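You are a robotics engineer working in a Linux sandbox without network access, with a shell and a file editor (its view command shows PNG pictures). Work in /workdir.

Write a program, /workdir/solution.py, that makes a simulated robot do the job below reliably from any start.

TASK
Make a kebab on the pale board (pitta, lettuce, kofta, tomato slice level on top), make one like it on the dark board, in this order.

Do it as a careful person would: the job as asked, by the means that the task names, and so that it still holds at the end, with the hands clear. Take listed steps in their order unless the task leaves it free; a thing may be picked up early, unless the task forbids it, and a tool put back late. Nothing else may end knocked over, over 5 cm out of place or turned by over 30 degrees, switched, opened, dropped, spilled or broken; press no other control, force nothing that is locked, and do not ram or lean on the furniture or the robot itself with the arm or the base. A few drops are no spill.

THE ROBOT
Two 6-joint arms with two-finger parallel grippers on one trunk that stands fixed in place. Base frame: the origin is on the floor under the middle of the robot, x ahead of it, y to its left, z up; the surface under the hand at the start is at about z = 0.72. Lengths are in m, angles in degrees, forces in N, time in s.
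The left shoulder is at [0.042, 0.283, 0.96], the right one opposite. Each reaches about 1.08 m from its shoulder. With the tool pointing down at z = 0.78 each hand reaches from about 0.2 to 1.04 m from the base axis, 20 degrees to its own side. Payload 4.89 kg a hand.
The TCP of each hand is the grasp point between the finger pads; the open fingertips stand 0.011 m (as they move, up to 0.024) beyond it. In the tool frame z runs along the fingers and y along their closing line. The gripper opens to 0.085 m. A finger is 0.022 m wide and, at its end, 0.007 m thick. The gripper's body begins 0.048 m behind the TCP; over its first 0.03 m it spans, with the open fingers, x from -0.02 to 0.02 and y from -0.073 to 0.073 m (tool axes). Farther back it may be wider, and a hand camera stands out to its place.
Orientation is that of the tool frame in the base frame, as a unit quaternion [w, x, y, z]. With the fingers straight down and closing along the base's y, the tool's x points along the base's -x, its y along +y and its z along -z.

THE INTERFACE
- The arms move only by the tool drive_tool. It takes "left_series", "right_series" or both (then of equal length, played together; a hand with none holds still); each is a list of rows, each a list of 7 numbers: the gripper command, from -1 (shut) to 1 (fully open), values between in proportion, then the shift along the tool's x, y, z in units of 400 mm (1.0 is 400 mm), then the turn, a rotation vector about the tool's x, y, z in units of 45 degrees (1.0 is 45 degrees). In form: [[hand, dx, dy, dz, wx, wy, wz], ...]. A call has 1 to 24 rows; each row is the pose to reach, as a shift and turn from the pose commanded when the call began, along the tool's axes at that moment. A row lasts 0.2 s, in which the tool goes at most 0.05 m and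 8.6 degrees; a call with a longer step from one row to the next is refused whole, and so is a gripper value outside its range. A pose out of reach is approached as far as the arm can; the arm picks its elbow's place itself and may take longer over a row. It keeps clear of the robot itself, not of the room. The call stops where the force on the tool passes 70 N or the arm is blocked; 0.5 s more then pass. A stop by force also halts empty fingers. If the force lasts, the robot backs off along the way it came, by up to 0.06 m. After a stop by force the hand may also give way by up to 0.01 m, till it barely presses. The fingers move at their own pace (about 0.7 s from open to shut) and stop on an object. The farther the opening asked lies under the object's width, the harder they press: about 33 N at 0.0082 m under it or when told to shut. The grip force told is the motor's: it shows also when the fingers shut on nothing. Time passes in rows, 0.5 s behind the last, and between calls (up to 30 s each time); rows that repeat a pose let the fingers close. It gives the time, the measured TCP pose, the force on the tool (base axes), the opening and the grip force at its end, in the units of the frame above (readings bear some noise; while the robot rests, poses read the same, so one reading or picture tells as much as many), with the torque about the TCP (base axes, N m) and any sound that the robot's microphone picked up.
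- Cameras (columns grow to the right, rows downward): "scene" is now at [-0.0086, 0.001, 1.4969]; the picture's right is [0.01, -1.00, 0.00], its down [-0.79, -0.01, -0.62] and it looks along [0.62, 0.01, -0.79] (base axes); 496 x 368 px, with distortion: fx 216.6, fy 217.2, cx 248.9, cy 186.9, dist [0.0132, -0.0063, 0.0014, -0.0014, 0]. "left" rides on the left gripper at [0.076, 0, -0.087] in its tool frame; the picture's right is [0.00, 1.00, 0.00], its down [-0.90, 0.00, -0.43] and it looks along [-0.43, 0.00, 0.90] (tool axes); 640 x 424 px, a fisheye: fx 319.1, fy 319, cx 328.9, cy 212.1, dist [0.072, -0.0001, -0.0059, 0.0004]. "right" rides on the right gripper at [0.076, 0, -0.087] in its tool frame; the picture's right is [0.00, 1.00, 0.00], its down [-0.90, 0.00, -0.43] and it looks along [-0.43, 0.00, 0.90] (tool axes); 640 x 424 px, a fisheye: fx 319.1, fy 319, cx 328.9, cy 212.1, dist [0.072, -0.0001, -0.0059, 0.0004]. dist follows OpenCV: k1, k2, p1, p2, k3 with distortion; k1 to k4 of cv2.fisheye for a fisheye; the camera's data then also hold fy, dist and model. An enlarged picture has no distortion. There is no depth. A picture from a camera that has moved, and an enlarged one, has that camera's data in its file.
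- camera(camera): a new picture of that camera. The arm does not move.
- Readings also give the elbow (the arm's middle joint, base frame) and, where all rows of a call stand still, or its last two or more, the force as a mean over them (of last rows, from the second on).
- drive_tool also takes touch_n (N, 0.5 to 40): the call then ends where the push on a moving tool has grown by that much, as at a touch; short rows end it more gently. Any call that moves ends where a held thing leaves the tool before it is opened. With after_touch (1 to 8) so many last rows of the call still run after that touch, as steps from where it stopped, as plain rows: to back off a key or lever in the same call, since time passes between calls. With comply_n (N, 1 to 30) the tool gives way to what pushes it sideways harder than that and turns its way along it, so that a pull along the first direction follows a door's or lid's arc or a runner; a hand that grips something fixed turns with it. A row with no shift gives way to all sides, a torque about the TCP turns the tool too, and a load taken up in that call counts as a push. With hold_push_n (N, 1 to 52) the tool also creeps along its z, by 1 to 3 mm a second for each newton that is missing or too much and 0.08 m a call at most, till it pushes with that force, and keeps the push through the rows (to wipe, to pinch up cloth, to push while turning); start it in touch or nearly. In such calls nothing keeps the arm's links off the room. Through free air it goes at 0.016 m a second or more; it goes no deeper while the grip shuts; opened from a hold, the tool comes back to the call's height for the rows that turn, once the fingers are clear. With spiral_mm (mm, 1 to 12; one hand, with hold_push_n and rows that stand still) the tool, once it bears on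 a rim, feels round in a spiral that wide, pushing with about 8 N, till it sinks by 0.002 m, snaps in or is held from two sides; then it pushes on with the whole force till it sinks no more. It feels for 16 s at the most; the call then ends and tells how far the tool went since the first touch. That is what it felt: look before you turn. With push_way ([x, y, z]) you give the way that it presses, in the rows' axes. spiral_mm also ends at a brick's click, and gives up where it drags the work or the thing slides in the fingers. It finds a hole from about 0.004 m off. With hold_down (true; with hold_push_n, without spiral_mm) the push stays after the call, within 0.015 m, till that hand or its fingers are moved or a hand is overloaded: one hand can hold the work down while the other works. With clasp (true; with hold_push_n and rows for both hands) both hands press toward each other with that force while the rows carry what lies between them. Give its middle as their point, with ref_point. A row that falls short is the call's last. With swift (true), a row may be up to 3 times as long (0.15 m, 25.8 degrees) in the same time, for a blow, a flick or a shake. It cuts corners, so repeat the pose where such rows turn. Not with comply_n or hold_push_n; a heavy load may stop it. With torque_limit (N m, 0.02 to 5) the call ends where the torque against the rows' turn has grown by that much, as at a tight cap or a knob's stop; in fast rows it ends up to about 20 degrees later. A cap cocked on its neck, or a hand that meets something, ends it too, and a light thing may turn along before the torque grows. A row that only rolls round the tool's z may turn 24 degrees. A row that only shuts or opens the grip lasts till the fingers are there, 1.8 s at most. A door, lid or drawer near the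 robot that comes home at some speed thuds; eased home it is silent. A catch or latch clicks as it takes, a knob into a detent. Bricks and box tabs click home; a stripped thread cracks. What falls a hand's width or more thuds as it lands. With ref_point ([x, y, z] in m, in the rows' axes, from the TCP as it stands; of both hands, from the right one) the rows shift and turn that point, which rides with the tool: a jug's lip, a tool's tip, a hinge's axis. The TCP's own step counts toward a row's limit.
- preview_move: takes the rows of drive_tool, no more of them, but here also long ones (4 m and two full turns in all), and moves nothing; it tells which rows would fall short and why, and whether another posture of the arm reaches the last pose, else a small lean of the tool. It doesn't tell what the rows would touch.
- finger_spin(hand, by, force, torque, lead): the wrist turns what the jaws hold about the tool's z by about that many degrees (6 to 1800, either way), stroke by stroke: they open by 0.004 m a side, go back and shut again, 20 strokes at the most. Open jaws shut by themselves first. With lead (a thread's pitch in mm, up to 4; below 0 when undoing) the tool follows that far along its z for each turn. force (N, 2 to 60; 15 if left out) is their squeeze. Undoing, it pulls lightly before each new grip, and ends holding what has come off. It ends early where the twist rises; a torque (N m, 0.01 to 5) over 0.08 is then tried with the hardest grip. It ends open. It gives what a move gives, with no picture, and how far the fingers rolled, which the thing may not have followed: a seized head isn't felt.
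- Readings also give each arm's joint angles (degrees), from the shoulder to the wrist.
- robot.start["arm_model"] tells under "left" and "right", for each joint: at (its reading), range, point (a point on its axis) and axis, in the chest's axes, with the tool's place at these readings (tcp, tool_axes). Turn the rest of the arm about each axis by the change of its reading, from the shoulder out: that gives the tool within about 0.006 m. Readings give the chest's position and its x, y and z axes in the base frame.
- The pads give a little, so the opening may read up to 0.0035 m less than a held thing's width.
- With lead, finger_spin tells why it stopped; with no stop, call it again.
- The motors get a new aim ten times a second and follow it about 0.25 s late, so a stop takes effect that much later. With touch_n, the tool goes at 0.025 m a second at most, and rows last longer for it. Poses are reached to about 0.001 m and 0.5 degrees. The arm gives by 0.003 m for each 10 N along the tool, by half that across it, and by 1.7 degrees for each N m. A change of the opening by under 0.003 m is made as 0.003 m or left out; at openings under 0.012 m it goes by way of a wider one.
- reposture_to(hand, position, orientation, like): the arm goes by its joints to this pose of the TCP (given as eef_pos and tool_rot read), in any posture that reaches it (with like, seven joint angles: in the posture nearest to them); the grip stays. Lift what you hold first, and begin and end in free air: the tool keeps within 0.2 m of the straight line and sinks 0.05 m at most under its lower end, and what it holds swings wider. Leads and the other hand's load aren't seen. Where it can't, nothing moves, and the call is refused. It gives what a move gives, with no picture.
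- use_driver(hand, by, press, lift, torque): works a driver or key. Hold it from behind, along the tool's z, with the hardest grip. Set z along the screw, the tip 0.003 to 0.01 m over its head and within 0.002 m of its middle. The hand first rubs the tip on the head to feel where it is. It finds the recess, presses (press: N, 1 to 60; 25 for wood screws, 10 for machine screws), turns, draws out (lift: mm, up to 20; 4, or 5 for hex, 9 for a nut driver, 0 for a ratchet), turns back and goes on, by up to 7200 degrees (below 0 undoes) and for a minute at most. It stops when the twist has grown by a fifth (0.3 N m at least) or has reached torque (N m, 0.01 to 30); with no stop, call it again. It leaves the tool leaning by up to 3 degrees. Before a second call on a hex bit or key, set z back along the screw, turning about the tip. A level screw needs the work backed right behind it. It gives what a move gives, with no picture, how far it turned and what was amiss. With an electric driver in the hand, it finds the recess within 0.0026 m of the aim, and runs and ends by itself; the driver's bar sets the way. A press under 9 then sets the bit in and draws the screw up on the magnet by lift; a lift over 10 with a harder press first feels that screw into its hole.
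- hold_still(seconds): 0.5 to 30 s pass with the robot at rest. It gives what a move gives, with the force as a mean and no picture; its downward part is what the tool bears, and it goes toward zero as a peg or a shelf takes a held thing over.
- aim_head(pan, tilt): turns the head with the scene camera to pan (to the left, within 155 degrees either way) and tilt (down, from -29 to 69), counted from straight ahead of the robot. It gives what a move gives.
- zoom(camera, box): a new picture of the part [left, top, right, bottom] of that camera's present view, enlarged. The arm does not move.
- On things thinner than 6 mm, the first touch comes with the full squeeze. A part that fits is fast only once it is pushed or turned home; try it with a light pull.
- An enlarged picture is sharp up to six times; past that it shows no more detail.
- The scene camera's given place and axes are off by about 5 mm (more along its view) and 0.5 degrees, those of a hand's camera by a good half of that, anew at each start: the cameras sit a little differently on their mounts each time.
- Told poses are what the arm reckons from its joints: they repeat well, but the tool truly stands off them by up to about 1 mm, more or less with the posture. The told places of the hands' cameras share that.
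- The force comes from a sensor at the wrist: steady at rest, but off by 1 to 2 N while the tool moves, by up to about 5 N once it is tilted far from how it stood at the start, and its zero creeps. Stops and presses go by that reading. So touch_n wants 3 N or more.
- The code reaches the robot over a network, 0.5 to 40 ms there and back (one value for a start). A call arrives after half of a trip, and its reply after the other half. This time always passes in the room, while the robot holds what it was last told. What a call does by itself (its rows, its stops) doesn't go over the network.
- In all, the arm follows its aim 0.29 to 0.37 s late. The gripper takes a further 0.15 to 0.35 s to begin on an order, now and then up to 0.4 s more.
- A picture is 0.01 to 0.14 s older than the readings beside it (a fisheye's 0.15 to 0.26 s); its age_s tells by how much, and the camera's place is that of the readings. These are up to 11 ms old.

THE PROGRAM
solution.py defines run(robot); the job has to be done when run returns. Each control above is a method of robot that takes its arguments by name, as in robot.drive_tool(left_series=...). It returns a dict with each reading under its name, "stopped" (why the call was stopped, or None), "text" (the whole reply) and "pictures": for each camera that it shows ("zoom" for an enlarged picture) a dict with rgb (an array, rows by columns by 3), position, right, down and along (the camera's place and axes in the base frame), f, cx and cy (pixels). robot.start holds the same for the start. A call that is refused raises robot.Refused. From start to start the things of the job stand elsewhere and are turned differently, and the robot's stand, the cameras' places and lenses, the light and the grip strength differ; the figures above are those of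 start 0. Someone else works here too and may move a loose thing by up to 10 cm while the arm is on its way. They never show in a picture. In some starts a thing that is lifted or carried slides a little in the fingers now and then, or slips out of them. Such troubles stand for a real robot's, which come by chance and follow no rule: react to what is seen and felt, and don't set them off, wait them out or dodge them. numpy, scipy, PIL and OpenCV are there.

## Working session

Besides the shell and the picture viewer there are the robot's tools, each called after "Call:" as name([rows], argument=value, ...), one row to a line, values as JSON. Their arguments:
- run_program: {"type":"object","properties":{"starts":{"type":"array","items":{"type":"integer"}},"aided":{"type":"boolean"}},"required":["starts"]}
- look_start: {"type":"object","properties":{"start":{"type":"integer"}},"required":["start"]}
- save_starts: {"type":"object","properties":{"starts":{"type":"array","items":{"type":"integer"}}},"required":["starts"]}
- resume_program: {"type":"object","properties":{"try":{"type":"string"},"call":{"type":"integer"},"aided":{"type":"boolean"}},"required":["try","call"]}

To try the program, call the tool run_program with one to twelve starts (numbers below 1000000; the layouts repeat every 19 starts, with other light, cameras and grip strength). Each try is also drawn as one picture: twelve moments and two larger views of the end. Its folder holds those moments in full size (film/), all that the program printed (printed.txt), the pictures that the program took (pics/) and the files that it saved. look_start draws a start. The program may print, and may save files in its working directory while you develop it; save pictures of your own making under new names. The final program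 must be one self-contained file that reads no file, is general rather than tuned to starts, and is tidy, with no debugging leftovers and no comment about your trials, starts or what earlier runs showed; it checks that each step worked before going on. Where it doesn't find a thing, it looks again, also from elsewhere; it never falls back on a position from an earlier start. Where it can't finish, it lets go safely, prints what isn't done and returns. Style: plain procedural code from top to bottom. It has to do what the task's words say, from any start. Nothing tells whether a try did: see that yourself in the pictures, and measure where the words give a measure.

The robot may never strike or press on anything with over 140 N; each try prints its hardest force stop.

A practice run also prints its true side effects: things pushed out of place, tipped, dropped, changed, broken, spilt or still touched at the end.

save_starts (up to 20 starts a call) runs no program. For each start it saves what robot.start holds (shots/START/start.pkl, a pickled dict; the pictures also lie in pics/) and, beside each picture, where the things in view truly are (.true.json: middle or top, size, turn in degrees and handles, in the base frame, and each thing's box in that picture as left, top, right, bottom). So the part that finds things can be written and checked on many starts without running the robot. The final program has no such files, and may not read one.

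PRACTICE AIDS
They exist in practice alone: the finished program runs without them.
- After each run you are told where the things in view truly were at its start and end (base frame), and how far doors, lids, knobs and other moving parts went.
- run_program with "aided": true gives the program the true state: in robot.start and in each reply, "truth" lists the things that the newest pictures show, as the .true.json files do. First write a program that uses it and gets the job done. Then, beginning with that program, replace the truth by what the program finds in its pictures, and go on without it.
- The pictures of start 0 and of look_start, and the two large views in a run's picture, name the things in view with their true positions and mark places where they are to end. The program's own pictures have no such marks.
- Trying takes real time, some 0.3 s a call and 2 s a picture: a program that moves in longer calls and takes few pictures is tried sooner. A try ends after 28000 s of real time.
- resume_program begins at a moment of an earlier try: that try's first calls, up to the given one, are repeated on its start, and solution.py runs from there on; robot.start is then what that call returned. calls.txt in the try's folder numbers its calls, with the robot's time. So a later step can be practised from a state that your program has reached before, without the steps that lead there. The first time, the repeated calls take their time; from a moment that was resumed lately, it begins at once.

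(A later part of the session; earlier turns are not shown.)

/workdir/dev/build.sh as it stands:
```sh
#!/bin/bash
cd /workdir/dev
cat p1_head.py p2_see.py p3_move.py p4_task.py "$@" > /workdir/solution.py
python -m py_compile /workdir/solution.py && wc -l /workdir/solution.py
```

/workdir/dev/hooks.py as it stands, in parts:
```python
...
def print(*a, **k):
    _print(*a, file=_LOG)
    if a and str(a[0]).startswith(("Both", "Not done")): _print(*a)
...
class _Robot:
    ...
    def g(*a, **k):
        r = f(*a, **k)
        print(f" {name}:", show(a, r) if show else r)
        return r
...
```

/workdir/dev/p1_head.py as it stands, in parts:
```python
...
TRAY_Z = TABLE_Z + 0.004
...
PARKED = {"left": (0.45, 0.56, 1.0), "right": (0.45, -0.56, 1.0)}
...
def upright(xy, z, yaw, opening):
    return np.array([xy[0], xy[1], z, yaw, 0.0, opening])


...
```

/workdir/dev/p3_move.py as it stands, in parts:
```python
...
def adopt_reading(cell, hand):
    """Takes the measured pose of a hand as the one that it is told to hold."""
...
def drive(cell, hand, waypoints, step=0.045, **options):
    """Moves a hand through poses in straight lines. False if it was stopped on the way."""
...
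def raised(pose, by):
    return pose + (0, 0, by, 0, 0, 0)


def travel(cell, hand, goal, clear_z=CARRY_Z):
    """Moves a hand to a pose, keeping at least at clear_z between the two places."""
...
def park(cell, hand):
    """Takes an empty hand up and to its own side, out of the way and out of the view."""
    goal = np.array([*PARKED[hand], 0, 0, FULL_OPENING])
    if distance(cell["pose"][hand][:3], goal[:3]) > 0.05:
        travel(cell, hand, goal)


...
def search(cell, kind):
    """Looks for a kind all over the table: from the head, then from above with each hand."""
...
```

```bash
cd /workdir/runs; cat > /tmp/sq.py <<'E'
import re,sys,glob
for f in sorted(glob.glob(sys.argv[1])):
    L=open(f).read().split('\n'); i=0
    for i,l in enumerate(L):
        if l.startswith(' choose_grip'): g=eval(l.split(':',1)[1]); 
        if l.startswith(' pick_filling: '+sys.argv[2]) :
            j=i-1; seq=[]
            while 'touch_n' not in L[j]:
                if L[j].startswith('  #'): seq.append(L[j])
                j-=1
            seq=seq[::-1]; give={'lettuce':0,'kofta':0.006,'tomato':0.0025}[sys.argv[2]]
            out=[]; t0=float(re.search(r't=([\d.]+)',seq[0])[1])
            for k,s in enumerate(seq[1:]):
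                t=float(re.search(r't=([\d.]+)',s)[1]); w,gf=re.search(r'w ([\d.]+) gf ([\d.]+)',s).groups()
                out.append(f"{(g['width']-give-0.0032*k)*1000:.1f}>{float(w)*1000:.1f}/{gf}({t-t0:.1f}{'L' if 'STOP' in s else ''})"); t0=t
            j=i+1; aft=[]
            while j<len(L) and len(aft)<3 and 'choose_hand' not in L[j]:
                m=re.search(r'w ([\d.]+) gf ([\d.]+)',L[j])
                if m: aft.append(f"{float(m[1])*1000:.1f}/{m[2]}"+('L'+re.search(r'row (\d+)',L[j])[1] if 'held thing' in L[j] else ''))
                j+=1
            print(f.split('/')[0][4:],g['along'],' '.join(out),'=>',' '.join(aft))
E
python /tmp/sq.py '016_*/printed.txt' lettuce; python /tmp/sq.py '016_*/printed.txt' kofta;  python /tmp/sq.py '016_*/printed.txt' tomato
```

```text
start1 -0.05 58.0>58.0/0.1(1.2) 54.8>55.3/0.1(1.4) 51.6>53.6/3.3(1.3) 48.4>51.7/5.2(1.8) => 51.7/5.0 51.7/4.9 51.7/5.0
start1 -0.038 63.0>67.3/1.9(2.3L) 59.8>62.3/5.2(0.8) => 62.3/4.3 62.3/4.9 62.3/4.7
start10 -0.038 63.0>64.0/5.5(1.3) => 62.0/0.1L8
start10 -0.038 63.0>63.4/0.1(1.2) 59.8>59.7/5.0(1.8L) => 59.7/0.0
start10 -0.038 63.0>64.0/3.7(1.4) => 63.7/3.0 63.7/4.1 63.7/3.1
start11 -0.038 63.0>63.6/0.5(1.3) 59.8>61.6/3.9(1.3) => 61.6/3.6 61.6/3.9 61.6/3.6
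start11 -0.038 63.0>64.1/0.9(1.3) 59.8>61.9/4.4(1.3) => 61.9/5.2 61.9/4.5 61.9/5.2
start12 -0.05 58.0>58.5/0.2(1.3) 54.8>55.3/0.1(1.5) 51.6>53.5/3.9(1.6) => 51.5/0.0L5
start12 -0.038 63.0>63.5/0.8(1.3) 59.8>61.5/4.2(1.3) => 61.5/3.9 61.5/3.9 61.5/3.8
start12 -0.038 63.0>63.3/1.1(1.3) 59.8>62.0/4.0(1.3) => 62.0/3.1 62.0/3.6 62.0/3.9
start13 -0.038 63.0>63.5/0.9(1.3) 59.8>65.1/1.8(2.2L) 56.6>57.3/7.6(2.6) => 57.7/0.0L14
start13 -0.038 63.0>63.2/0.1(1.4) 59.8>60.5/0.1(1.5) 56.6>56.7/1.0(1.6) 53.4>54.9/6.2(1.3) => 52.4/0.0L5
start13 -0.038 63.0>63.2/0.0(1.3) 59.8>60.5/0.1(1.5) 56.6>57.3/0.1(1.6) 53.4>52.1/27.4(1.6) => 53.3/0.1L2
start13 -0.038 63.0>63.2/0.0(1.3) 59.8>60.5/0.1(1.5) 56.6>57.3/0.0(1.6) 53.4>53.9/2.1(1.6) 50.2>59.5/1.3(2.1L) 47.0>49.9/10.2(1.8) => 47.7/0.0L3
start13 -0.038 63.0>63.2/0.0(1.4) 59.8>60.5/0.0(1.5) 56.6>57.3/0.1(1.6) 53.4>53.6/0.6(1.6) 50.2>51.5/5.2(1.3) => 50.8/2.8 50.8/3.3 50.8/3.4
start13 -0.038 63.0>63.2/4.1(1.3) => 62.9/4.4 62.9/3.8 62.9/4.1
start2 -0.038 63.0>64.1/1.7(1.3) 59.8>62.3/5.2(1.3) => 62.3/5.3 62.1/5.1 62.1/5.2
start2 -0.038 63.0>64.1/0.9(1.5) 59.8>62.1/4.5(1.1) => 62.1/5.1 59.7/0.0L6
start3 -0.05 58.0>58.4/0.0(1.1) 54.8>55.1/0.2(1.5) 51.6>53.5/4.5(1.1) => 53.5/4.2 53.5/5.0 53.5/4.8
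start3 -0.038 63.0>64.4/3.0(1.2) 59.8>62.7/7.7(1.3) => 62.7/7.2 62.7/6.8 62.7/6.9
start4 -0.05 58.0>58.2/0.0(1.2) 54.8>55.0/0.1(1.5) 51.6>52.5/18.0(1.5) => 51.5/0.0L2
start4 -0.038 63.0>63.7/0.9(1.1) 59.8>60.8/6.9(2.2) => 59.5/0.0L2
start4 -0.038 63.0>73.0/0.1(1.9L) 59.8>62.1/6.0(1.0) => 62.1/6.0 62.1/6.6 62.1/6.1
start4 -0.038 63.0>63.4/4.8(2.8) => 63.4/4.6 63.4/5.1 63.4/4.7
start5 -0.05 58.0>58.1/0.1(1.2) 54.8>56.6/1.3(1.5) 51.6>55.0/4.8(1.4) => 51.9/0.0L7
start5 -0.06 49.0>49.1/0.0(1.2) 45.8>46.4/0.5(1.5) 42.6>42.5/0.0(1.4) 39.4>39.4/0.0(1.4) 36.2>36.3/0.0(1.5) 33.0>35.1/3.5(1.2) => 35.1/2.9 35.1/3.1 35.1/3.5
start6 -0.038 63.0>63.6/0.3(1.4) 59.8>61.9/3.7(2.0) => 61.9/2.7 61.2/2.6 61.2/2.6
start7 -0.05 58.0>58.4/0.0(1.1) 54.8>55.1/0.1(1.7) 51.6>52.8/3.2(1.6) 48.4>51.5/8.2(1.8) => 51.5/8.9 51.5/8.7 51.5/8.7
start7 -0.038 63.0>63.4/0.1(1.3) 59.8>63.7/0.1(1.6) 56.6>60.1/8.0(2.0) => 60.1/7.7 60.1/7.8 60.1/7.3
start8 -0.038 63.0>64.9/2.8(1.2) 59.8>63.2/7.2(1.1) => 62.8/6.8 62.8/7.2 62.8/7.3
start8 -0.038 63.0>65.1/3.6(1.5) => 63.2/0.1L7
start8 -0.038 63.0>65.9/4.8(1.3) => 65.5/4.6 65.5/4.2 65.5/4.5
start1 0.0 36.0>36.9/1.4(2.3) 32.8>33.3/2.9(1.2) 29.6>31.2/3.5(2.0) => 31.2/3.5 31.2/3.3 31.2/3.2
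start1 0.0 36.0>37.6/1.7(1.4) 32.8>34.4/3.6(1.9) => 34.0/2.2 34.0/2.4 34.0/3.0
start11 0.0 36.0>36.7/1.4(1.3) 32.8>32.8/3.2(1.3) => 32.8/2.6 32.8/2.2 32.8/2.7
start11 0.0 36.0>37.2/2.2(1.5) 32.8>33.3/3.7(1.3) => 33.3/3.3 33.3/3.0 33.3/3.5
start12 0.0 36.0>36.7/1.9(1.3) 32.8>33.5/2.8(1.3) 29.6>30.5/5.0(1.3) => 30.0/4.4 30.0/4.5 30.0/4.7
start12 0.0 36.0>37.2/2.1(1.5) 32.8>33.3/3.6(1.1) => 33.3/3.8 33.3/3.6 33.3/3.4
start13 0.0 36.0>34.4/2.8(1.6) 32.8>32.5/3.4(1.1) => 31.9/2.7 31.9/3.0 31.9/3.1
start13 0.0 36.0>36.9/2.2(1.5) 32.8>31.9/5.1(1.1) => 31.6/3.6 31.6/3.7 31.9/4.0
start2 0.0 36.0>36.8/1.4(1.5) 32.8>33.6/2.7(1.3) 29.6>31.3/4.3(1.2) => 30.7/3.9 30.7/3.4 30.7/3.6
start2 0.0 36.0>37.1/2.1(1.5) 32.8>33.9/3.7(1.4) => 33.9/2.8 33.9/2.7 33.9/2.8
start3 0.0 36.0>37.0/1.6(1.2) 32.8>33.7/2.7(1.1) 29.6>30.7/4.5(1.3) => 30.7/3.9 30.7/3.9 30.7/3.9
start3 0.0 36.0>37.0/2.1(1.3) 32.8>34.0/3.4(1.2) => 33.7/2.6 33.7/2.8 34.0/3.2
start4 0.0 36.0>34.9/1.9(1.6) 32.8>32.6/3.6(1.3) => 32.6/2.6 32.6/3.0 32.6/2.7
start5 0.0 36.0>36.7/2.1(1.2) 32.8>33.9/2.3(1.0) 29.6>30.8/4.9(1.2) => 30.8/3.8 30.8/4.0 30.8/4.3
start6 0.0 36.0>36.0/1.4(1.5) 32.8>33.6/3.2(1.5) => 33.1/2.2 33.1/3.2 33.1/2.8
start7 0.0 36.0>36.0/2.9(1.5) 32.8>33.3/3.7(1.8) => 32.3/0.1L4
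start7 0.0 36.0>36.3/3.0(1.5) 32.8>32.0/5.6(2.0) => 33.3/0.1L8
start7 0.02 36.0>37.3/2.8(1.5) 32.8>27.7/9.7(2.0) => 34.0/3.5 34.0/3.3 34.0/3.2
start7 0.0 36.0>35.3/2.5(1.8) 32.8>33.7/2.6(2.0) 29.6>31.4/3.8(2.0) => 31.4/3.4 31.4/3.3 31.4/3.2
start8 0.0 36.0>36.7/1.4(1.3) 32.8>33.2/2.9(1.3) 29.6>30.9/4.3(1.3) => 30.9/3.1 30.9/3.2 30.9/4.0
start8 0.0 36.0>36.7/1.8(1.3) 32.8>34.0/3.0(1.1) 29.6>31.3/4.5(1.0) => 30.9/4.5 30.9/4.4 30.9/5.0
start1 0.0 42.5>43.1/1.7(1.2) 39.3>40.9/3.8(1.9) => 40.9/2.6 40.9/2.8 40.9/3.5
start1 0.0 42.5>42.0/2.2(1.4) 39.3>40.9/3.7(1.2) => 40.1/2.3 40.1/1.9 40.5/3.1
start11 0.0 42.5>43.1/1.4(1.5) 39.3>40.3/3.9(1.3) => 40.3/3.0 40.3/3.1 40.3/3.4
start11 0.0 42.5>42.8/1.5(1.5) 39.3>40.0/3.9(1.3) => 40.0/3.7 40.0/4.1 40.0/3.2
start12 0.0 42.5>42.8/1.4(1.5) 39.3>40.0/4.2(1.3) => 40.0/4.1 40.0/4.3 40.0/3.9
start12 0.0 42.5>41.3/3.0(1.4) => 41.3/2.1 41.3/2.1 41.3/2.2
start13 0.0 42.5>42.5/1.7(1.2) 39.3>38.7/5.6(1.2) => 38.7/4.5 38.7/4.2 38.7/4.2
start13 0.0 42.5>42.8/1.1(1.5) 39.3>39.1/5.6(1.2) => 38.4/3.0 38.4/3.4 38.7/4.1
start2 0.0 42.5>43.2/1.1(1.4) 39.3>40.3/4.1(1.1) => 40.3/3.8 40.3/3.2 40.3/3.4
start2 0.0 42.5>43.2/1.2(1.3) 39.3>40.3/3.8(1.3) => 40.3/3.1 40.3/3.3 40.3/3.6
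start3 0.0 42.5>42.9/1.5(1.2) 39.3>39.9/4.3(1.3) => 39.9/3.4 39.9/3.9 39.9/3.4
start3 0.0 42.5>41.3/3.4(1.3) => 40.9/2.8L7 41.3/3.1 68.0/0.1
start3 0.0 42.5>41.3/2.4(1.3) 39.3>39.9/3.7(1.9) => 39.9/3.5 39.9/3.2 39.9/3.7
start3 0.0 42.5>42.2/1.8(1.5) 39.3>40.3/3.1(1.2) => 39.9/1.6 39.9/2.0 40.3/3.1
start4 0.0 42.5>42.9/1.6(1.4) 39.3>31.7/6.2(1.9) => 39.7/3.3 39.7/3.2 39.7/3.2
start6 0.0 42.5>43.2/0.9(1.3) 39.3>40.8/3.1(2.1) => 40.8/3.5 40.8/3.5 40.8/2.8
start7 0.0 42.5>42.9/1.7(1.3) 39.3>39.9/3.3(2.0) => 40.3/2.6 40.3/3.3 40.3/2.9
start7 0.0 42.5>42.9/1.0(1.4) 39.3>34.7/11.5(2.0) => 39.3/0.0L6
start7 0.0 42.5>42.9/0.9(1.4) 39.3>34.3/11.2(2.0) => 39.3/0.1L5
start7 0.0 42.5>43.2/0.1(1.4) 39.3>38.9/3.7(1.3) => 38.9/3.2 38.9/4.0 38.9/3.8
start8 0.0 42.5>42.8/1.6(1.3) 39.3>40.3/3.8(1.3) => 39.9/2.9 39.9/2.7 39.9/3.5
start8 0.0 42.5>43.3/0.9(1.3) 39.3>40.3/3.7(1.9) => 40.3/2.8 40.3/3.6 40.3/3.6
```

```bash
cd /workdir/dev; cat > xlib.py <<'E'
import time
_LOG = open("log.txt", "w", buffering=1)
def log(*a): print(*a, file=_LOG)
def mkcell(robot):
    start = robot.start
    cell = {"robot": robot, "reading": start, "pose": {}, "frame": {}, "mount": {}, "stock": {}, "stacks": {}}
    for hand in PARKED:
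        cell["pose"][hand] = upright((0, 0), 0, 0, start[hand+"_width"])
        adopt_reading(cell, hand)
    return cell
def things(r, name):
    T = r["truth"]; T = T["things"] if isinstance(T, dict) else T
    return [t for t in T if name in t["name"]]
E
cat > e10.py <<'E'
def run(robot):
    h = "right"
    pan, tilt = robot.start["head pan, tilt"]
    def g(w): return 2 * w / 0.085 - 1
    def s(r): return f"{r['t']}:{r[h+'_width']*1000:.1f}"
    r = robot.preview_move(right_series=[[1, 0, 0, 0.01, 0, 0, 0]]); log(list(r.keys()), r["text"][:300])
    for k in range(3): r = robot.aim_head(pan=pan, tilt=tilt); log(s(r))
    for k in range(2): r = robot.hold_still(seconds=0.5); log(s(r))
    for k in range(2): r = robot.drive_tool(left_series=[[1, 0, 0, 0, 0, 0, 0]]); log("left only", s(r))
    sign = 1
    for mode in ("grip", "move"):
        for step in (0.0032, 0.006, 0.012):
            w = 0.08
            robot.drive_tool(right_series=[[g(w), 0, 0, 0, 0, 0, 0]] * 8)
            while w - step > 0.02:
                w -= step; sign = -sign
                t0 = r["t"]
                r = robot.drive_tool(right_series=[[g(w), 0.0025 * sign if mode == "move" else 0, 0, 0, 0, 0, 0]])
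                out = [s(r)]
                for k in range(3):
                    r = robot.hold_still(seconds=0.5); out.append(s(r))
                log(mode, step, f"from t {t0} ask {w*1000:.1f}", *out)
E
./build.sh xlib.py e10.py
```

```text
883 /workdir/solution.py
```

Call:
run_program(starts=[7])

```text
start 7: the program ran to its end; ended at 333 s after 278 calls; force stops 0; side effects: none; picture: runs/017_start7/film.png
truly, at the start (base frame, m): warm pitta middle [0.573, 0.475, 0.751]; warm pitta middle [0.762, 0.42, 0.751]; cos lettuce leaf middle [0.714, -0.296, 0.732], turned -92.0 degrees; cos lettuce leaf middle [0.813, -0.299, 0.732], turned -92.0 degrees; lamb kofta middle [0.56, -0.294, 0.734]; lamb kofta middle [0.632, -0.299, 0.733]; tomato slice middle [0.779, 0.096, 0.729]; tomato slice middle [0.792, 0.021, 0.729]; pale board middle [0.475, 0.214, 0.729], turned -125.0 degrees; dark board middle [0.517, -0.028, 0.729], turned 169.0 degrees; white fillings tray middle [0.691, -0.297, 0.726], turned -92.0 degrees; slatted trivet middle [0.573, 0.474, 0.734], turned -90.0 degrees; slatted trivet middle [0.762, 0.421, 0.734], turned -61.0 degrees
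truly, at the end (base frame, m): warm pitta middle [0.573, 0.475, 0.751]; warm pitta middle [0.762, 0.42, 0.751]; cos lettuce leaf middle [0.714, -0.296, 0.732], turned -92.0 degrees; cos lettuce leaf middle [0.813, -0.299, 0.732], turned -92.0 degrees; lamb kofta middle [0.56, -0.294, 0.734]; lamb kofta middle [0.632, -0.299, 0.733]; tomato slice middle [0.779, 0.096, 0.729]; tomato slice middle [0.792, 0.021, 0.729]; pale board middle [0.475, 0.214, 0.729], turned -125.0 degrees; dark board middle [0.517, -0.028, 0.729], turned 169.0 degrees; white fillings tray middle [0.691, -0.297, 0.726], turned -92.0 degrees; slatted trivet middle [0.573, 0.474, 0.734], turned -90.0 degrees; slatted trivet middle [0.762, 0.421, 0.734], turned -61.0 degrees
```

```bash
cd /workdir/runs; cat 017*/log.txt | cut -c1-400
```

```text
['stopped', 'text', 'every row is in reach', 'pictures'] every row is in reach
1.1:85.1
2.1:85.1
3.2:85.1
4.2:85.1
5.2:85.1
left only 6.2:85.1
left only 7.1:85.1
grip 0.0032 from t 7.1 ask 76.8 11.4:77.2 12.5:77.2 13.5:77.2 14.5:77.2
grip 0.0032 from t 14.5 ask 73.6 16.1:73.9 17.2:73.9 18.2:73.9 19.3:73.9
grip 0.0032 from t 19.3 ask 70.4 20.9:70.0 21.9:70.0 22.9:70.0 24.0:70.0
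grip 0.0032 from t 24.0 ask 67.2 25.6:67.3 26.6:67.3 27.7:67.3 28.7:67.3
grip 0.0032 from t 28.7 ask 64.0 30.3:64.0 31.4:64.0 32.4:64.0 33.4:64.0
grip 0.0032 from t 33.4 ask 60.8 35.0:61.1 36.1:61.1 37.1:61.1 38.2:61.1
grip 0.0032 from t 38.2 ask 57.6 39.8:58.1 40.8:58.1 41.8:58.1 42.9:58.1
grip 0.0032 from t 42.9 ask 54.4 44.5:55.1 45.5:55.1 46.6:55.1 47.6:55.1
grip 0.0032 from t 47.6 ask 51.2 49.2:51.2 50.3:51.2 51.3:51.2 52.3:51.2
grip 0.0032 from t 52.3 ask 48.0 53.9:47.9 55.0:47.9 56.0:47.9 57.0:47.9
grip 0.0032 from t 57.0 ask 44.8 58.7:44.9 59.7:44.9 60.7:44.9 61.8:44.9
grip 0.0032 from t 61.8 ask 41.6 63.4:41.9 64.4:41.9 65.5:41.9 66.5:41.9
grip 0.0032 from t 66.5 ask 38.4 68.1:38.9 69.2:38.9 70.2:38.9 71.2:38.9
grip 0.0032 from t 71.2 ask 35.2 72.8:34.7 73.9:34.7 74.9:34.7 76.0:34.7
grip 0.0032 from t 76.0 ask 32.0 77.6:32.0 78.6:32.0 79.6:32.0 80.7:32.0
grip 0.0032 from t 80.7 ask 28.8 82.3:28.7 83.3:28.7 84.4:28.7 85.4:28.7
grip 0.0032 from t 85.4 ask 25.6 87.0:26.1 88.0:26.1 89.1:26.1 90.1:26.1
grip 0.0032 from t 90.1 ask 22.4 91.7:22.8 92.8:22.8 93.8:22.8 94.8:22.8
grip 0.006 from t 94.8 ask 74.0 99.1:73.9 100.1:73.9 101.2:73.9 102.2:73.9
grip 0.006 from t 102.2 ask 68.0 103.7:68.0 104.8:68.0 105.8:68.0 106.8:68.0
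grip 0.006 from t 106.8 ask 62.0 108.2:62.0 109.2:62.0 110.2:62.0 111.3:62.0
grip 0.006 from t 111.3 ask 56.0 112.6:56.1 113.6:56.1 114.7:56.1 115.7:56.1
grip 0.006 from t 115.7 ask 50.0 117.0:49.5 118.1:49.5 119.1:49.5 120.1:49.5
grip 0.006 from t 120.1 ask 44.0 121.5:43.6 122.5:43.6 123.5:43.6 124.6:43.6
grip 0.006 from t 124.6 ask 38.0 125.9:37.6 126.9:37.6 128.0:37.6 129.0:37.6
grip 0.006 from t 129.0 ask 32.0 130.3:31.7 131.4:31.7 132.4:31.7 133.4:31.7
grip 0.006 from t 133.4 ask 26.0 134.8:25.7 135.8:25.7 136.8:25.7 137.9:25.7
grip 0.006 from t 137.9 ask 20.0 139.2:19.5 140.2:19.5 141.3:19.5 142.3:19.5
grip 0.012 from t 142.3 ask 68.0 146.8:68.3 147.8:68.3 148.8:68.3 149.9:68.3
grip 0.012 from t 149.9 ask 56.0 151.2:56.4 152.2:56.4 153.3:56.4 154.3:56.4
grip 0.012 from t 154.3 ask 44.0 155.6:44.6 156.7:44.6 157.7:44.6 158.7:44.6
grip 0.012 from t 158.7 ask 32.0 160.1:32.3 161.1:32.3 162.1:32.3 163.2:32.3
grip 0.012 from t 163.2 ask 20.0 164.5:20.1 165.5:20.1 166.6:20.1 167.6:20.1
move 0.0032 from t 167.6 ask 76.8 172.2:77.2 173.2:77.2 174.2:77.2 175.3:77.2
move 0.0032 from t 175.3 ask 73.6 176.9:74.2 177.9:74.2 178.9:74.2 180.0:74.2
move 0.0032 from t 180.0 ask 70.4 181.6:70.3 182.6:70.3 183.7:70.3 184.7:70.3
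move 0.0032 from t 184.7 ask 67.2 186.3:67.3 187.4:67.3 188.4:67.3 189.4:67.3
move 0.0032 from t 189.4 ask 64.0 191.0:64.4 192.1:64.4 193.1:64.4 194.2:64.4
move 0.0032 from t 194.2 ask 60.8 195.8:61.1 196.8:61.1 197.8:61.1 198.9:61.1
move 0.0032 from t 198.9 ask 57.6 200.5:58.4 201.5:58.4 202.6:58.4 203.6:58.4
move 0.0032 from t 203.6 ask 54.4 205.2:54.1 206.2:54.1 207.3:54.1 208.3:54.1
move 0.0032 from t 208.3 ask 51.2 209.9:51.2 211.0:51.2 212.0:51.2 213.1:51.2
move 0.0032 from t 213.1 ask 48.0 214.7:47.9 215.7:47.9 216.7:47.9 217.8:47.9
move 0.0032 from t 217.8 ask 44.8 219.4:45.2 220.4:45.2 221.5:45.2 222.5:45.2
move 0.0032 from t 222.5 ask 41.6 224.1:41.9 225.2:41.9 226.2:41.9 227.2:41.9
move 0.0032 from t 227.2 ask 38.4 228.8:38.0 229.9:38.0 230.9:38.0 231.9:38.0
move 0.0032 from t 231.9 ask 35.2 233.6:35.3 234.6:35.3 235.6:35.3 236.7:35.3
move 0.0032 from t 236.7 ask 32.0 238.3:32.0 239.3:32.0 240.4:32.0 241.4:32.0
move 0.0032 from t 241.4 ask 28.8 243.0:28.7 244.0:28.7 245.1:28.7 246.1:28.7
move 0.0032 from t 246.1 ask 25.6 247.7:26.1 248.8:26.1 249.8:26.1 250.8:26.1
move 0.0032 from t 250.8 ask 22.4 252.5:22.1 253.5:22.1 254.5:22.1 255.6:22.1
move 0.006 from t 255.6 ask 74.0 260.3:74.2 261.3:74.2 262.4:74.2 263.4:74.2
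move 0.006 from t 263.4 ask 68.0 265.0:68.3 266.1:68.3 267.1:68.3 268.1:68.3
move 0.006 from t 268.1 ask 62.0 269.8:62.4 270.8:62.4 271.8:62.4 272.9:62.4
move 0.006 from t 272.9 ask 56.0 274.5:56.4 275.5:56.4 276.6:56.4 277.6:56.4
move 0.006 from t 277.6 ask 50.0 279.2:50.5 280.2:50.5 281.3:50.5 282.3:50.5
move 0.006 from t 282.3 ask 44.0 283.9:43.9 285.0:43.9 286.0:43.9 287.0:43.9
move 0.006 from t 287.0 ask 38.0 288.6:38.0 289.7:38.0 290.7:38.0 291.8:38.0
move 0.006 from t 291.8 ask 32.0 293.4:32.0 294.4:32.0 295.4:32.0 296.5:32.0
move 0.006 from t 296.5 ask 26.0 298.1:26.1 299.1:26.1 300.2:26.1 301.2:26.1
move 0.006 from t 301.2 ask 20.0 302.8:20.1 303.9:20.1 304.9:20.1 305.9:20.1
move 0.012 from t 305.9 ask 68.0 310.7:68.3 311.7:68.3 312.7:68.3 313.8:68.3
move 0.012 from t 313.8 ask 56.0 315.4:56.4 316.4:56.4 317.5:56.4 318.5:56.4
move 0.012 from t 318.5 ask 44.0 320.1:44.6 321.2:44.6 322.2:44.6 323.2:44.6
move 0.012 from t 323.2 ask 32.0 324.8:32.3 325.9:32.3 326.9:32.3 327.9:32.3
move 0.012 from t 327.9 ask 20.0 329.6:20.5 330.6:20.5 331.6:20.5 332.7:20.5
```

```bash
cd /workdir/dev; cat > e11.py <<'E'
def run(robot):
    cell = mkcell(robot); h = "right"; park(cell, "left")
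    def g(w): return 2 * w / 0.085 - 1
    def order(w, rows=1, dz=0):
        t0 = cell["reading"]["t"]
        r = cell["reading"] = robot.drive_tool(right_series=[[g(w), 0, 0, 0, 0, 0, 0]] * rows)
        return f"{w*1000:.1f}>{r[h+'_width']*1000:.1f}/{r[h+'_grip_force']}({r['t']-t0:.1f}{'L' if r['stopped'] else ''})"
    tom = min(things(robot.start, "tomato"), key=lambda t: t["centre"][1])
    over = upright(tom["centre"][:2], TRAY_Z + 0.025, 0, 0.058)
    travel(cell, h, over); drive(cell, h, [raised(over, -0.0205)], step=0.005)
    for name, seq, rows in [("two", (0.0425, 0.0393), 1), ("one", (0.0393,), 1), ("near", (0.047, 0.0393), 1), ("six", (0.0453, 0.0393), 1), ("rows", (0.0425, 0.0393), 5)]:
        for k in range(16):
            log(name, *[order(w, rows) for w in seq], "|", order(seq[-1]), "|", order(0.056))
E
./build.sh xlib.py e11.py
```

```text
874 /workdir/solution.py
```

Call:
run_program(starts=[7,13], aided=true)

```text
start 7: the program ran to its end; ended at 412 s after 307 calls; force stops 0; side effects: none; picture: runs/018_start7/film.png
truly, at the start (base frame, m): warm pitta middle [0.573, 0.475, 0.751]; warm pitta middle [0.762, 0.42, 0.751]; cos lettuce leaf middle [0.714, -0.296, 0.732], turned -92.0 degrees; cos lettuce leaf middle [0.813, -0.299, 0.732], turned -92.0 degrees; lamb kofta middle [0.56, -0.294, 0.734]; lamb kofta middle [0.632, -0.299, 0.733]; tomato slice middle [0.779, 0.096, 0.729]; tomato slice middle [0.792, 0.021, 0.729]; pale board middle [0.475, 0.214, 0.729], turned -125.0 degrees; dark board middle [0.517, -0.028, 0.729], turned 169.0 degrees; white fillings tray middle [0.691, -0.297, 0.726], turned -92.0 degrees; slatted trivet middle [0.573, 0.474, 0.734], turned -90.0 degrees; slatted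 trivet middle [0.762, 0.421, 0.734], turned -61.0 degrees
truly, at the end (base frame, m): warm pitta middle [0.573, 0.475, 0.751]; warm pitta middle [0.762, 0.42, 0.751]; cos lettuce leaf middle [0.714, -0.296, 0.732], turned -92.0 degrees; cos lettuce leaf middle [0.813, -0.299, 0.732], turned -92.0 degrees; lamb kofta middle [0.56, -0.294, 0.734]; lamb kofta middle [0.632, -0.299, 0.733]; tomato slice middle [0.779, 0.096, 0.729]; tomato slice middle [0.786, 0.021, 0.731]; pale board middle [0.475, 0.214, 0.729], turned -125.0 degrees; dark board middle [0.517, -0.028, 0.729], turned 169.0 degrees; white tomato dish middle [0.786, 0.059, 0.724], turned -80.0 degrees; slatted trivet middle [0.573, 0.474, 0.734], turned -90.0 degrees; white fillings tray middle [0.691, -0.297, 0.726], turned -92.0 degrees; slatted trivet middle [0.762, 0.421, 0.734], turned -61.0 degrees

start 13: the program ran to its end; ended at 406 s after 307 calls; force stops 0; side effects: none; picture: runs/018_start13/film.png
truly, at the start (base frame, m): warm pitta middle [0.46, 0.426, 0.751]; warm pitta middle [0.752, 0.332, 0.751]; cos lettuce leaf middle [0.565, -0.298, 0.732], turned -89.0 degrees; cos lettuce leaf middle [0.663, -0.296, 0.732], turned -89.0 degrees; lamb kofta middle [0.411, -0.303, 0.734]; lamb kofta middle [0.482, -0.304, 0.733]; tomato slice middle [0.739, 0.0, 0.729]; tomato slice middle [0.766, -0.071, 0.729]; pale board middle [0.535, 0.196, 0.729], turned -134.0 degrees; dark board middle [0.568, -0.061, 0.729], turned -92.0 degrees; slatted trivet middle [0.459, 0.425, 0.734], turned -60.0 degrees; white fillings tray middle [0.541, -0.3, 0.726], turned -89.0 degrees; slatted trivet middle [0.752, 0.332, 0.734], turned -121.0 degrees; white tomato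 dish middle [0.753, -0.035, 0.724], turned -70.0 degrees
truly, at the end (base frame, m): warm pitta middle [0.46, 0.426, 0.751]; warm pitta middle [0.752, 0.332, 0.751]; cos lettuce leaf middle [0.565, -0.298, 0.732], turned -89.0 degrees; cos lettuce leaf middle [0.663, -0.296, 0.732], turned -89.0 degrees; lamb kofta middle [0.411, -0.303, 0.734]; lamb kofta middle [0.482, -0.304, 0.733]; tomato slice middle [0.739, 0.0, 0.729]; tomato slice middle [0.764, -0.07, 0.729]; pale board middle [0.535, 0.196, 0.729], turned -134.0 degrees; dark board middle [0.568, -0.061, 0.729], turned -92.0 degrees; white tomato dish middle [0.753, -0.035, 0.724], turned -70.0 degrees; slatted trivet middle [0.459, 0.425, 0.734], turned -60.0 degrees; white fillings tray middle [0.541, -0.3, 0.726], turned -89.0 degrees; slatted trivet middle [0.752, 0.332, 0.734], turned -121.0 degrees
```

```bash
cd /workdir/runs; paste -d' ' <(cut -d'|' -f1,2 018_start7/log.txt) <(cut -d'|' -f1,2 018_start13/log.txt | sed 's/^[a-z]*/ ##/') | sed 's/39.3>//g; s/42.5>//g;s/47.0>//g;s/45.3>//g'
```

```text
two 42.9/1.5(1.5) 39.9/3.5(1.8) | 39.9/4.0(1.0)   ## 42.8/2.1(1.3) 39.1/5.7(1.3) | 38.7/5.4(0.9) 
two 42.9/1.3(1.3) 39.6/3.7(2.3) | 39.6/3.6(0.9)   ## 43.1/1.4(1.3) 38.7/5.7(1.3) | 38.7/6.0(0.9) 
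two 43.2/0.7(1.4) 39.3/4.5(1.1) | 39.3/4.1(0.9)   ## 42.8/0.9(1.3) 39.1/5.1(1.3) | 39.1/4.8(0.9) 
two 42.9/1.0(1.4) 40.3/2.4(1.8) | 40.3/2.6(0.9)   ## 42.8/2.0(1.3) 38.7/5.4(1.3) | 38.7/4.9(1.0) 
two 42.9/0.2(1.4) 38.9/4.2(1.3) | 38.9/4.8(0.9)   ## 43.1/1.3(1.4) 38.7/5.9(1.3) | 38.7/5.5(0.9) 
two 43.2/0.5(1.4) 39.3/4.0(1.3) | 39.3/4.2(0.9)   ## 42.8/1.1(1.3) 39.1/5.5(1.3) | 39.1/5.3(0.9) 
two 42.2/1.3(1.4) 41.6/1.8(1.4L) | 39.6/3.4(1.7)   ## 42.5/1.3(1.3) 38.7/5.9(1.3) | 38.7/5.5(0.9) 
two 43.2/0.6(1.3) 40.3/0.4(1.8) | 41.3/1.8(0.5L)   ## 40.9/2.7(1.5) 39.1/5.9(1.3) | 39.1/4.5(0.9) 
two 42.9/0.7(1.3) 39.9/2.1(2.1) | 39.9/2.7(0.9)   ## 42.5/1.3(1.1) 38.7/5.3(1.3) | 38.7/5.2(0.9) 
two 42.2/0.9(1.3) 40.3/2.2(2.0) | 40.3/1.9(1.0)   ## 43.1/1.1(1.3) 38.7/6.3(1.3) | 38.4/5.8(0.9) 
two 42.2/0.6(1.3) 39.9/1.7(2.0) | 39.9/1.9(1.0)   ## 42.8/1.6(1.3) 39.1/5.4(1.3) | 39.1/4.5(0.9) 
two 43.2/0.9(1.5) 38.9/3.3(1.3) | 38.9/3.4(1.0)   ## 42.5/1.2(1.3) 38.7/4.9(1.3) | 38.7/5.4(0.9) 
two 42.9/0.2(1.3) 38.3/4.2(1.1) | 38.3/3.1(1.0)   ## 43.1/1.5(1.4) 38.7/6.3(1.1) | 38.4/5.8(0.9) 
two 42.9/0.5(1.3) 38.9/3.4(2.0) | 38.9/2.9(0.9)   ## 42.8/1.3(1.3) 39.1/5.0(1.3) | 39.1/5.0(0.9) 
two 42.9/0.0(1.4) 38.9/3.9(1.3) | 38.3/3.7(0.9)   ## 42.5/1.7(1.3) 38.7/5.4(1.1) | 38.7/5.4(0.9) 
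two 42.9/0.4(1.3) 39.3/3.3(1.1) | 39.3/3.1(0.9)   ## 42.8/1.6(3.6) 37.5/5.7(2.0) | 37.5/5.9(0.9) 
one 39.9/2.1(1.4) | 39.9/2.4(0.9)   ## 39.1/4.5(1.5) | 39.1/4.1(0.9) 
one 39.9/2.3(1.4) | 39.9/2.1(0.9)   ## 40.0/3.7(1.3) | 40.0/2.9(0.9) 
one 39.9/2.0(1.3) | 39.9/1.8(1.0)   ## 40.0/3.5(1.3) | 40.0/3.6(0.9) 
one 39.9/2.0(1.3) | 39.9/2.3(0.9)   ## 39.7/3.3(1.3) | 39.7/3.6(0.9) 
one 40.3/2.2(1.3) | 39.9/2.1(0.9)   ## 38.7/4.9(1.4) | 38.7/4.9(0.9) 
one 39.9/2.2(1.4) | 39.9/2.1(0.9)   ## 40.0/4.0(1.5) | 40.0/3.4(0.9) 
one 40.3/2.6(1.3) | 39.9/2.6(1.0)   ## 38.7/5.0(1.5) | 38.7/4.6(0.9) 
one 40.3/2.2(1.3) | 39.9/2.4(0.9)   ## 38.7/5.2(1.3) | 38.7/4.8(0.9) 
one 40.3/2.3(1.5) | 39.9/1.5(0.9)   ## 38.7/5.3(1.5) | 38.7/5.4(0.9) 
one 40.3/2.5(1.3) | 39.9/1.9(0.9)   ## 38.7/5.6(1.3) | 38.7/5.4(1.0) 
one 40.3/1.8(1.4) | 39.9/1.8(0.9)   ## 38.7/4.9(1.5) | 38.7/5.3(0.9) 
one 40.3/2.0(1.5) | 39.9/2.3(1.0)   ## 38.4/5.5(1.5) | 38.4/5.0(0.9) 
one 40.3/1.8(1.3) | 39.9/1.9(0.9)   ## 38.4/5.3(1.5) | 38.4/5.4(0.9) 
one 40.3/2.1(1.3) | 39.9/2.2(0.9)   ## 38.4/4.9(1.5) | 38.4/4.9(0.9) 
one 40.3/2.2(1.6) | 39.9/2.5(0.9)   ## 40.3/2.6(1.3) | 40.3/3.3(0.9) 
one 40.3/1.9(1.3) | 39.9/1.8(1.0)   ## 40.0/2.6(1.7) | 40.0/3.5(0.9) 
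near 47.2/0.1(1.3) 40.3/1.8(1.3) | 39.9/1.9(1.0)   ## 47.1/0.0(1.3) 40.0/3.1(1.3) | 40.0/3.2(0.9) 
near 47.2/0.0(1.3) 39.9/2.4(1.3) | 39.9/1.8(1.0)   ## 46.8/0.1(1.3) 38.7/5.6(1.5) | 38.7/5.2(0.9) 
near 47.2/0.1(1.3) 39.9/2.4(1.4) | 39.9/2.0(0.9)   ## 46.8/0.1(1.1) 38.7/4.8(1.3) | 38.7/4.9(0.9) 
near 47.2/0.0(1.3) 39.9/2.3(1.2) | 39.9/2.5(0.9)   ## 46.8/0.0(1.4) 39.7/4.4(1.2) | 39.7/3.1(1.0) 
near 47.2/0.1(1.3) 39.9/2.0(1.4) | 39.9/2.1(0.9)   ## 47.7/0.0(1.1) 38.7/5.0(1.3) | 38.7/5.1(0.9) 
near 47.2/0.1(1.3) 39.9/2.2(1.4) | 39.9/1.9(0.9)   ## 46.8/0.1(1.3) 38.7/5.2(1.1) | 38.7/4.7(0.9) 
near 47.2/0.0(1.3) 39.9/2.3(1.2) | 39.9/2.5(0.9)   ## 46.8/0.0(1.3) 38.7/5.1(1.1) | 38.7/4.8(0.9) 
near 47.2/0.2(1.3) 39.9/1.5(1.4) | 39.9/1.9(0.9)   ## 46.8/0.1(1.3) 38.4/4.6(1.6) | 38.4/5.1(0.9) 
near 47.2/0.1(1.4) 39.9/2.2(1.3) | 39.9/1.5(0.9)   ## 47.7/0.0(1.3) 38.4/5.0(1.5) | 38.4/4.8(0.9) 
near 47.2/0.0(1.4) 39.9/2.8(1.3) | 39.9/2.0(0.9)   ## 47.7/0.1(1.3) 38.7/4.9(1.7) | 38.7/4.4(0.9) 
near 47.2/0.0(1.4) 39.9/2.0(1.1) | 39.9/1.8(0.9)   ## 46.8/0.1(1.3) 38.7/5.0(1.1) | 38.7/4.7(0.9) 
near 47.2/0.0(1.4) 39.9/2.2(1.5) | 39.9/1.6(0.9)   ## 46.8/0.0(1.3) 38.7/5.0(1.5) | 38.7/4.9(1.0) 
near 47.2/0.1(1.4) 39.9/2.1(1.3) | 39.9/2.1(0.9)   ## 46.8/0.0(1.3) 38.7/5.2(1.5) | 38.7/4.8(0.9) 
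near 47.2/0.2(1.4) 39.9/2.0(1.3) | 39.9/2.5(0.9)   ## 46.8/0.1(1.3) 38.7/5.1(1.1) | 38.7/5.5(0.9) 
near 47.2/0.0(1.3) 39.9/1.9(1.3) | 39.9/2.5(0.9)   ## 46.8/0.1(1.3) 38.7/5.4(1.5) | 38.7/4.9(0.9) 
near 47.2/0.1(1.3) 39.9/2.2(1.3) | 39.9/2.4(0.9)   ## 46.8/0.0(1.3) 38.7/5.2(1.1) | 38.7/4.6(1.0) 
six 45.2/0.0(1.1) 39.9/2.5(1.3) | 39.9/2.4(0.9)   ## 45.6/0.1(1.4) 38.7/5.1(1.5) | 38.7/4.9(0.9) 
six 45.2/0.0(1.3) 40.3/2.1(1.3) | 39.9/2.7(0.9)   ## 45.6/0.1(1.3) 38.7/4.9(1.1) | 38.7/5.2(0.9) 
six 45.2/0.1(1.3) 40.3/1.8(1.3) | 40.3/1.7(0.9)   ## 45.9/0.1(1.3) 38.7/5.5(1.1) | 38.7/5.2(0.9) 
six 45.2/0.1(1.5) 40.3/1.5(1.3) | 40.3/2.5(0.9)   ## 45.9/0.1(1.3) 40.0/4.4(1.3) | 40.0/3.8(0.9) 
six 45.2/0.0(1.3) 40.3/2.2(1.3) | 40.3/2.1(1.0)   ## 45.9/0.1(1.2) 38.7/4.3(1.3) | 38.7/5.2(0.9) 
six 45.2/0.0(1.3) 39.6/3.0(1.3) | 39.6/3.0(1.0)   ## 45.9/0.1(1.5) 38.7/5.3(1.5) | 38.7/5.1(0.9) 
six 45.5/0.0(1.3) 40.3/2.2(2.2) | 40.3/2.0(1.0)   ## 45.9/0.1(1.3) 40.0/3.8(1.1) | 40.0/4.1(0.9) 
six 45.2/0.1(1.3) 40.3/2.1(1.3) | 40.3/2.1(1.0)   ## 45.9/0.0(1.3) 38.7/4.5(1.5) | 38.7/4.9(0.9) 
six 45.2/0.0(1.3) 40.3/2.6(1.1) | 40.3/2.3(1.0)   ## 45.9/0.0(1.3) 39.1/4.9(1.6) | 39.1/4.7(0.9) 
six 45.2/0.0(1.3) 40.3/2.6(1.3) | 40.3/1.9(1.0)   ## 45.3/0.0(1.3) 40.0/3.5(1.3) | 40.0/3.3(0.9) 
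six 45.2/0.1(1.3) 40.3/2.2(1.3) | 40.3/2.5(1.0)   ## 45.0/0.0(1.3) 40.0/3.7(1.3) | 40.0/4.1(0.9) 
six 45.2/0.0(1.3) 40.3/2.4(1.3) | 40.3/2.4(1.0)   ## 45.9/0.1(1.3) 38.7/5.6(1.5) | 38.7/4.7(0.9) 
six 45.2/0.2(1.3) 39.3/3.3(1.2) | 39.3/2.8(0.9)   ## 45.6/0.0(1.1) 38.7/4.8(1.5) | 38.7/4.7(1.0) 
six 45.2/0.1(1.3) 40.3/2.6(1.4) | 40.3/2.5(0.9)   ## 45.9/0.1(1.1) 38.7/4.9(1.3) | 38.7/4.6(0.9) 
six 45.2/0.0(1.3) 40.3/2.5(1.4) | 40.3/2.4(0.9)   ## 45.6/0.0(1.3) 38.7/5.0(1.3) | 38.7/5.4(0.9) 
six 45.2/0.1(1.3) 40.3/2.2(1.2) | 40.3/2.3(0.9)   ## 45.9/0.0(1.3) 38.7/5.2(1.3) | 38.7/4.5(0.9) 
rows 42.9/0.2(2.1) 39.3/3.2(2.2) | 39.3/3.2(0.9)   ## 43.1/0.8(2.1) 39.1/5.3(1.9) | 39.1/4.3(1.0) 
rows 42.2/0.9(2.1) 39.9/1.7(2.2) | 39.9/1.7(0.9)   ## 42.5/0.9(2.1) 46.5/1.1(1.5L) | 40.0/2.3(1.7) 
rows 42.2/0.1(2.1) 38.9/3.3(2.2) | 38.9/3.7(0.9)   ## 42.8/0.7(2.1) 39.1/4.4(2.1) | 39.1/3.7(0.9) 
rows 43.2/0.0(2.1) 38.9/4.1(2.2) | 38.9/3.6(0.9)   ## 43.1/0.3(2.1) 38.4/4.8(2.1) | 38.4/5.0(0.9) 
rows 42.9/0.1(2.2) 38.9/3.4(1.9) | 38.9/3.5(0.9)   ## 42.5/0.5(2.3) 38.7/4.2(2.1) | 38.7/4.6(0.9) 
rows 42.9/0.2(2.2) 39.9/1.4(2.1) | 39.9/1.9(0.9)   ## 42.8/0.2(2.1) 38.7/5.1(1.9) | 38.7/4.3(0.9) 
rows 43.2/0.2(2.2) 46.5/1.7(2.3L) | 39.9/2.1(0.9)   ## 43.1/0.3(2.1) 39.1/4.3(2.1) | 39.1/4.6(0.9) 
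rows 43.2/0.0(2.2) 38.9/3.9(2.1) | 38.3/3.7(0.9)   ## 43.1/0.7(2.3) 38.4/5.0(2.1) | 38.4/5.4(0.9) 
rows 42.9/0.3(2.2) 48.8/0.1(2.3L) | 38.9/3.1(1.0)   ## 42.8/0.9(2.1) 38.7/4.5(2.1) | 38.7/4.5(0.9) 
rows 43.2/0.0(2.1) 38.3/3.0(2.1) | 38.3/3.4(1.0)   ## 42.8/0.4(2.1) 38.7/4.1(2.1) | 38.7/4.0(0.9) 
rows 42.9/0.5(2.1) 39.9/1.4(1.8L) | 39.9/2.0(0.9)   ## 43.1/0.6(2.1) 39.1/4.5(2.1) | 39.1/3.8(0.9) 
rows 42.2/0.2(2.1) 38.9/2.9(1.9) | 38.9/3.0(1.0)   ## 43.1/0.5(2.1) 38.4/5.3(2.1) | 38.4/5.0(0.9) 
rows 42.9/0.4(2.3) 38.3/3.3(2.1) | 38.3/2.9(1.0)   ## 42.8/0.6(2.3) 38.7/4.4(2.1) | 38.7/4.2(0.9) 
rows 42.9/0.6(2.3) 39.3/3.2(1.9) | 39.3/2.5(1.0)   ## 42.8/0.8(2.1) 39.1/4.5(1.9) | 39.1/4.0(0.9) 
rows 42.2/0.6(2.1) 38.9/2.8(1.9) | 38.9/2.9(1.0)   ## 43.1/0.7(2.0) 38.4/4.7(2.1) | 38.4/5.1(0.9) 
rows 43.2/0.1(2.1) 38.9/3.0(2.0) | 38.9/3.2(0.9)   ## 42.8/1.0(2.1) 38.7/4.2(1.9) | 38.7/4.6(0.9) 
```

```bash
cd /workdir/runs; cat > /tmp/sl.py <<'E'
import re,sys,glob,numpy as np
for f in sorted(glob.glob(sys.argv[1])):
    L=open(f).read().split('\n'); out=[]; p=None; kind=None
    for i,l in enumerate(L):
        m=re.search(r'rows \d+ p (\[.*?\])',l)
        if m: p=np.array(eval(m[1]))
        if l.startswith(' pick_filling: ') and 'None' not in l[:20]:
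            kind=l.split()[1]; p0=p; z0=float(re.search(r'true z ([\d.]+)',l)[1]); out.append('|'+kind[:3])
        m=re.search(r'TRUTH t=\S+ (.*?) (\[.*?\]) yaw (\S+) tilt (\S+)',l)
        if kind and m and {'lettuce':'leaf'}.get(kind,kind) in m[1]:
            c=np.array(eval(m[2])); dz=(c[2]-z0-(p[2]-p0[2]))*1000
            tilt=m[4]
            if 'corners' in l:
                C=np.array(eval(l.split('corners')[1])); A=np.c_[C[:,:2]-C[:,:2].mean(0),np.ones(4)]; tilt=int(np.degrees(np.linalg.norm(np.linalg.lstsq(A,C[:,2],rcond=None)[0][:2])))
            out.append(f"{dz:.0f}/{tilt}")
        if 'held thing' in l and kind: out.append('L')
        if 'choose_hand' in l: kind=None
    print(f.split('/')[0][4:],*out)
E
python /tmp/sl.py '01[346]_*/printed.txt'
```

```text
start0 |let 0/3 -1/3 -1/3 |kof -6/6 -5/6 -2/2 |tom -1/0 -1/0 -1/0 |let -0/1 0/1 0/1 |kof -18/89 L -94/9 |kof -5/7 -7/8 -2/9 |tom -2/0 -1/0 -2/0
start3 |let L -97/5
start4 |let -0/2 -1/2 -1/2 |kof -7/6 -6/7 -1/1 |tom -4/1 -4/1 -3/1 |let 0/1 -0/1 0/1
start9 |let -0/2 -1/2 -0/2 |kof -6/4 -5/3 -1/2 |tom -1/0 -1/1 -1/1 |let L |let 0/0 0/0 0/0 |kof -9/6 -10/6 -2/2 |tom -1/0 -1/0 -2/0
start1 |let -0/3 -1/3 -0/3 |kof -6/3 -6/3 -1/2 |tom -1/0 -2/0 -2/1 |let -0/0 0/0 -1/0 |kof -10/6 -11/6 -3/3 |tom -5/7 -4/6 -3/3
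start10 |let L -89/11 |let -86/9 |let -1/1 -0/1 -1/1
start11 |let -0/1 0/1 -0/1 |kof -6/4 -6/7 -1/2 |tom -1/0 -1/0 -1/0 |let 0/2 -0/2 -1/2 |kof -7/7 -7/7 -3/3 |tom -1/0 -0/0 -1/0
start12 |let L -95/0 |let -0/0 -0/0 -0/0 |kof -6/5 -6/5 -0/2 |tom -1/0 -1/0 -1/1 |let -1/2 0/2 -0/2 |kof -7/7 -7/8 -2/2 |tom -1/0 -1/0 -1/0
start13 |let L -97/4 |let L -97/11 |let L |let L -100/2 |let -2/3 -2/3 -2/3 |kof -7/7 -7/7 -1/2 |tom -2/4 -4/0 -4/4 |let 0/2 -0/2 -0/2 |kof -8/5 -8/6 -2/3 |tom -6/0 -6/0 -4/0
start2 |let -0/2 -0/2 -0/2 |kof -6/5 -6/4 -2/3 |tom -2/0 -1/0 -1/0 |let 0/0 L -25/3 |kof -8/6 -9/7 -3/1 |tom -2/1 -2/0 -2/0
start3 |let 0/1 -1/2 -0/2 |kof -6/6 -5/6 -1/1 |tom -1/0 -1/0 -2/1 |let -1/1 -0/1 -1/1 |kof -9/6 -10/6 -2/2 |tom L -2/0 1/4 -6/19 |tom -0/17 0/18 -0/17 -12/5 -41/6 |tom -3/0 -3/1 0/1
start4 |let L |let L |let -1/2 -1/2 0/2 |kof -8/7 -7/8 -1/2 |tom -5/0 -7/0 -6/1 -11/1 |let -0/1 0/1 -0/1 0/1 6/10 -3/15
start5 |let L -88/8 |let -0/15 -0/15 1/15 -9/1 |kof -6/6 -6/6 -1/1
start6 |let 0/1 -2/3 -2/3 |kof -7/6 -7/6 -2/3 |tom -2/1 -3/1 -2/1
start7 |let -0/2 -0/2 0/2 |kof L |kof L -87/1 |kof -8/14 -7/13 -1/13 |tom -1/0 -1/0 -1/0 |let -1/1 -1/1 -1/1 |kof -6/6 -6/7 -1/2 |tom L |tom L |tom -1/0 -0/0 -1/0
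start8 |let -1/2 0/2 -0/2 |kof -5/3 -5/4 -1/3 |tom -3/8 -3/8 -2/6 |let L -90/4 |let -0/4 0/4 0/4 -5/1 |kof -7/6 -7/6 -1/3 |tom -1/0 -1/0 -1/0
```

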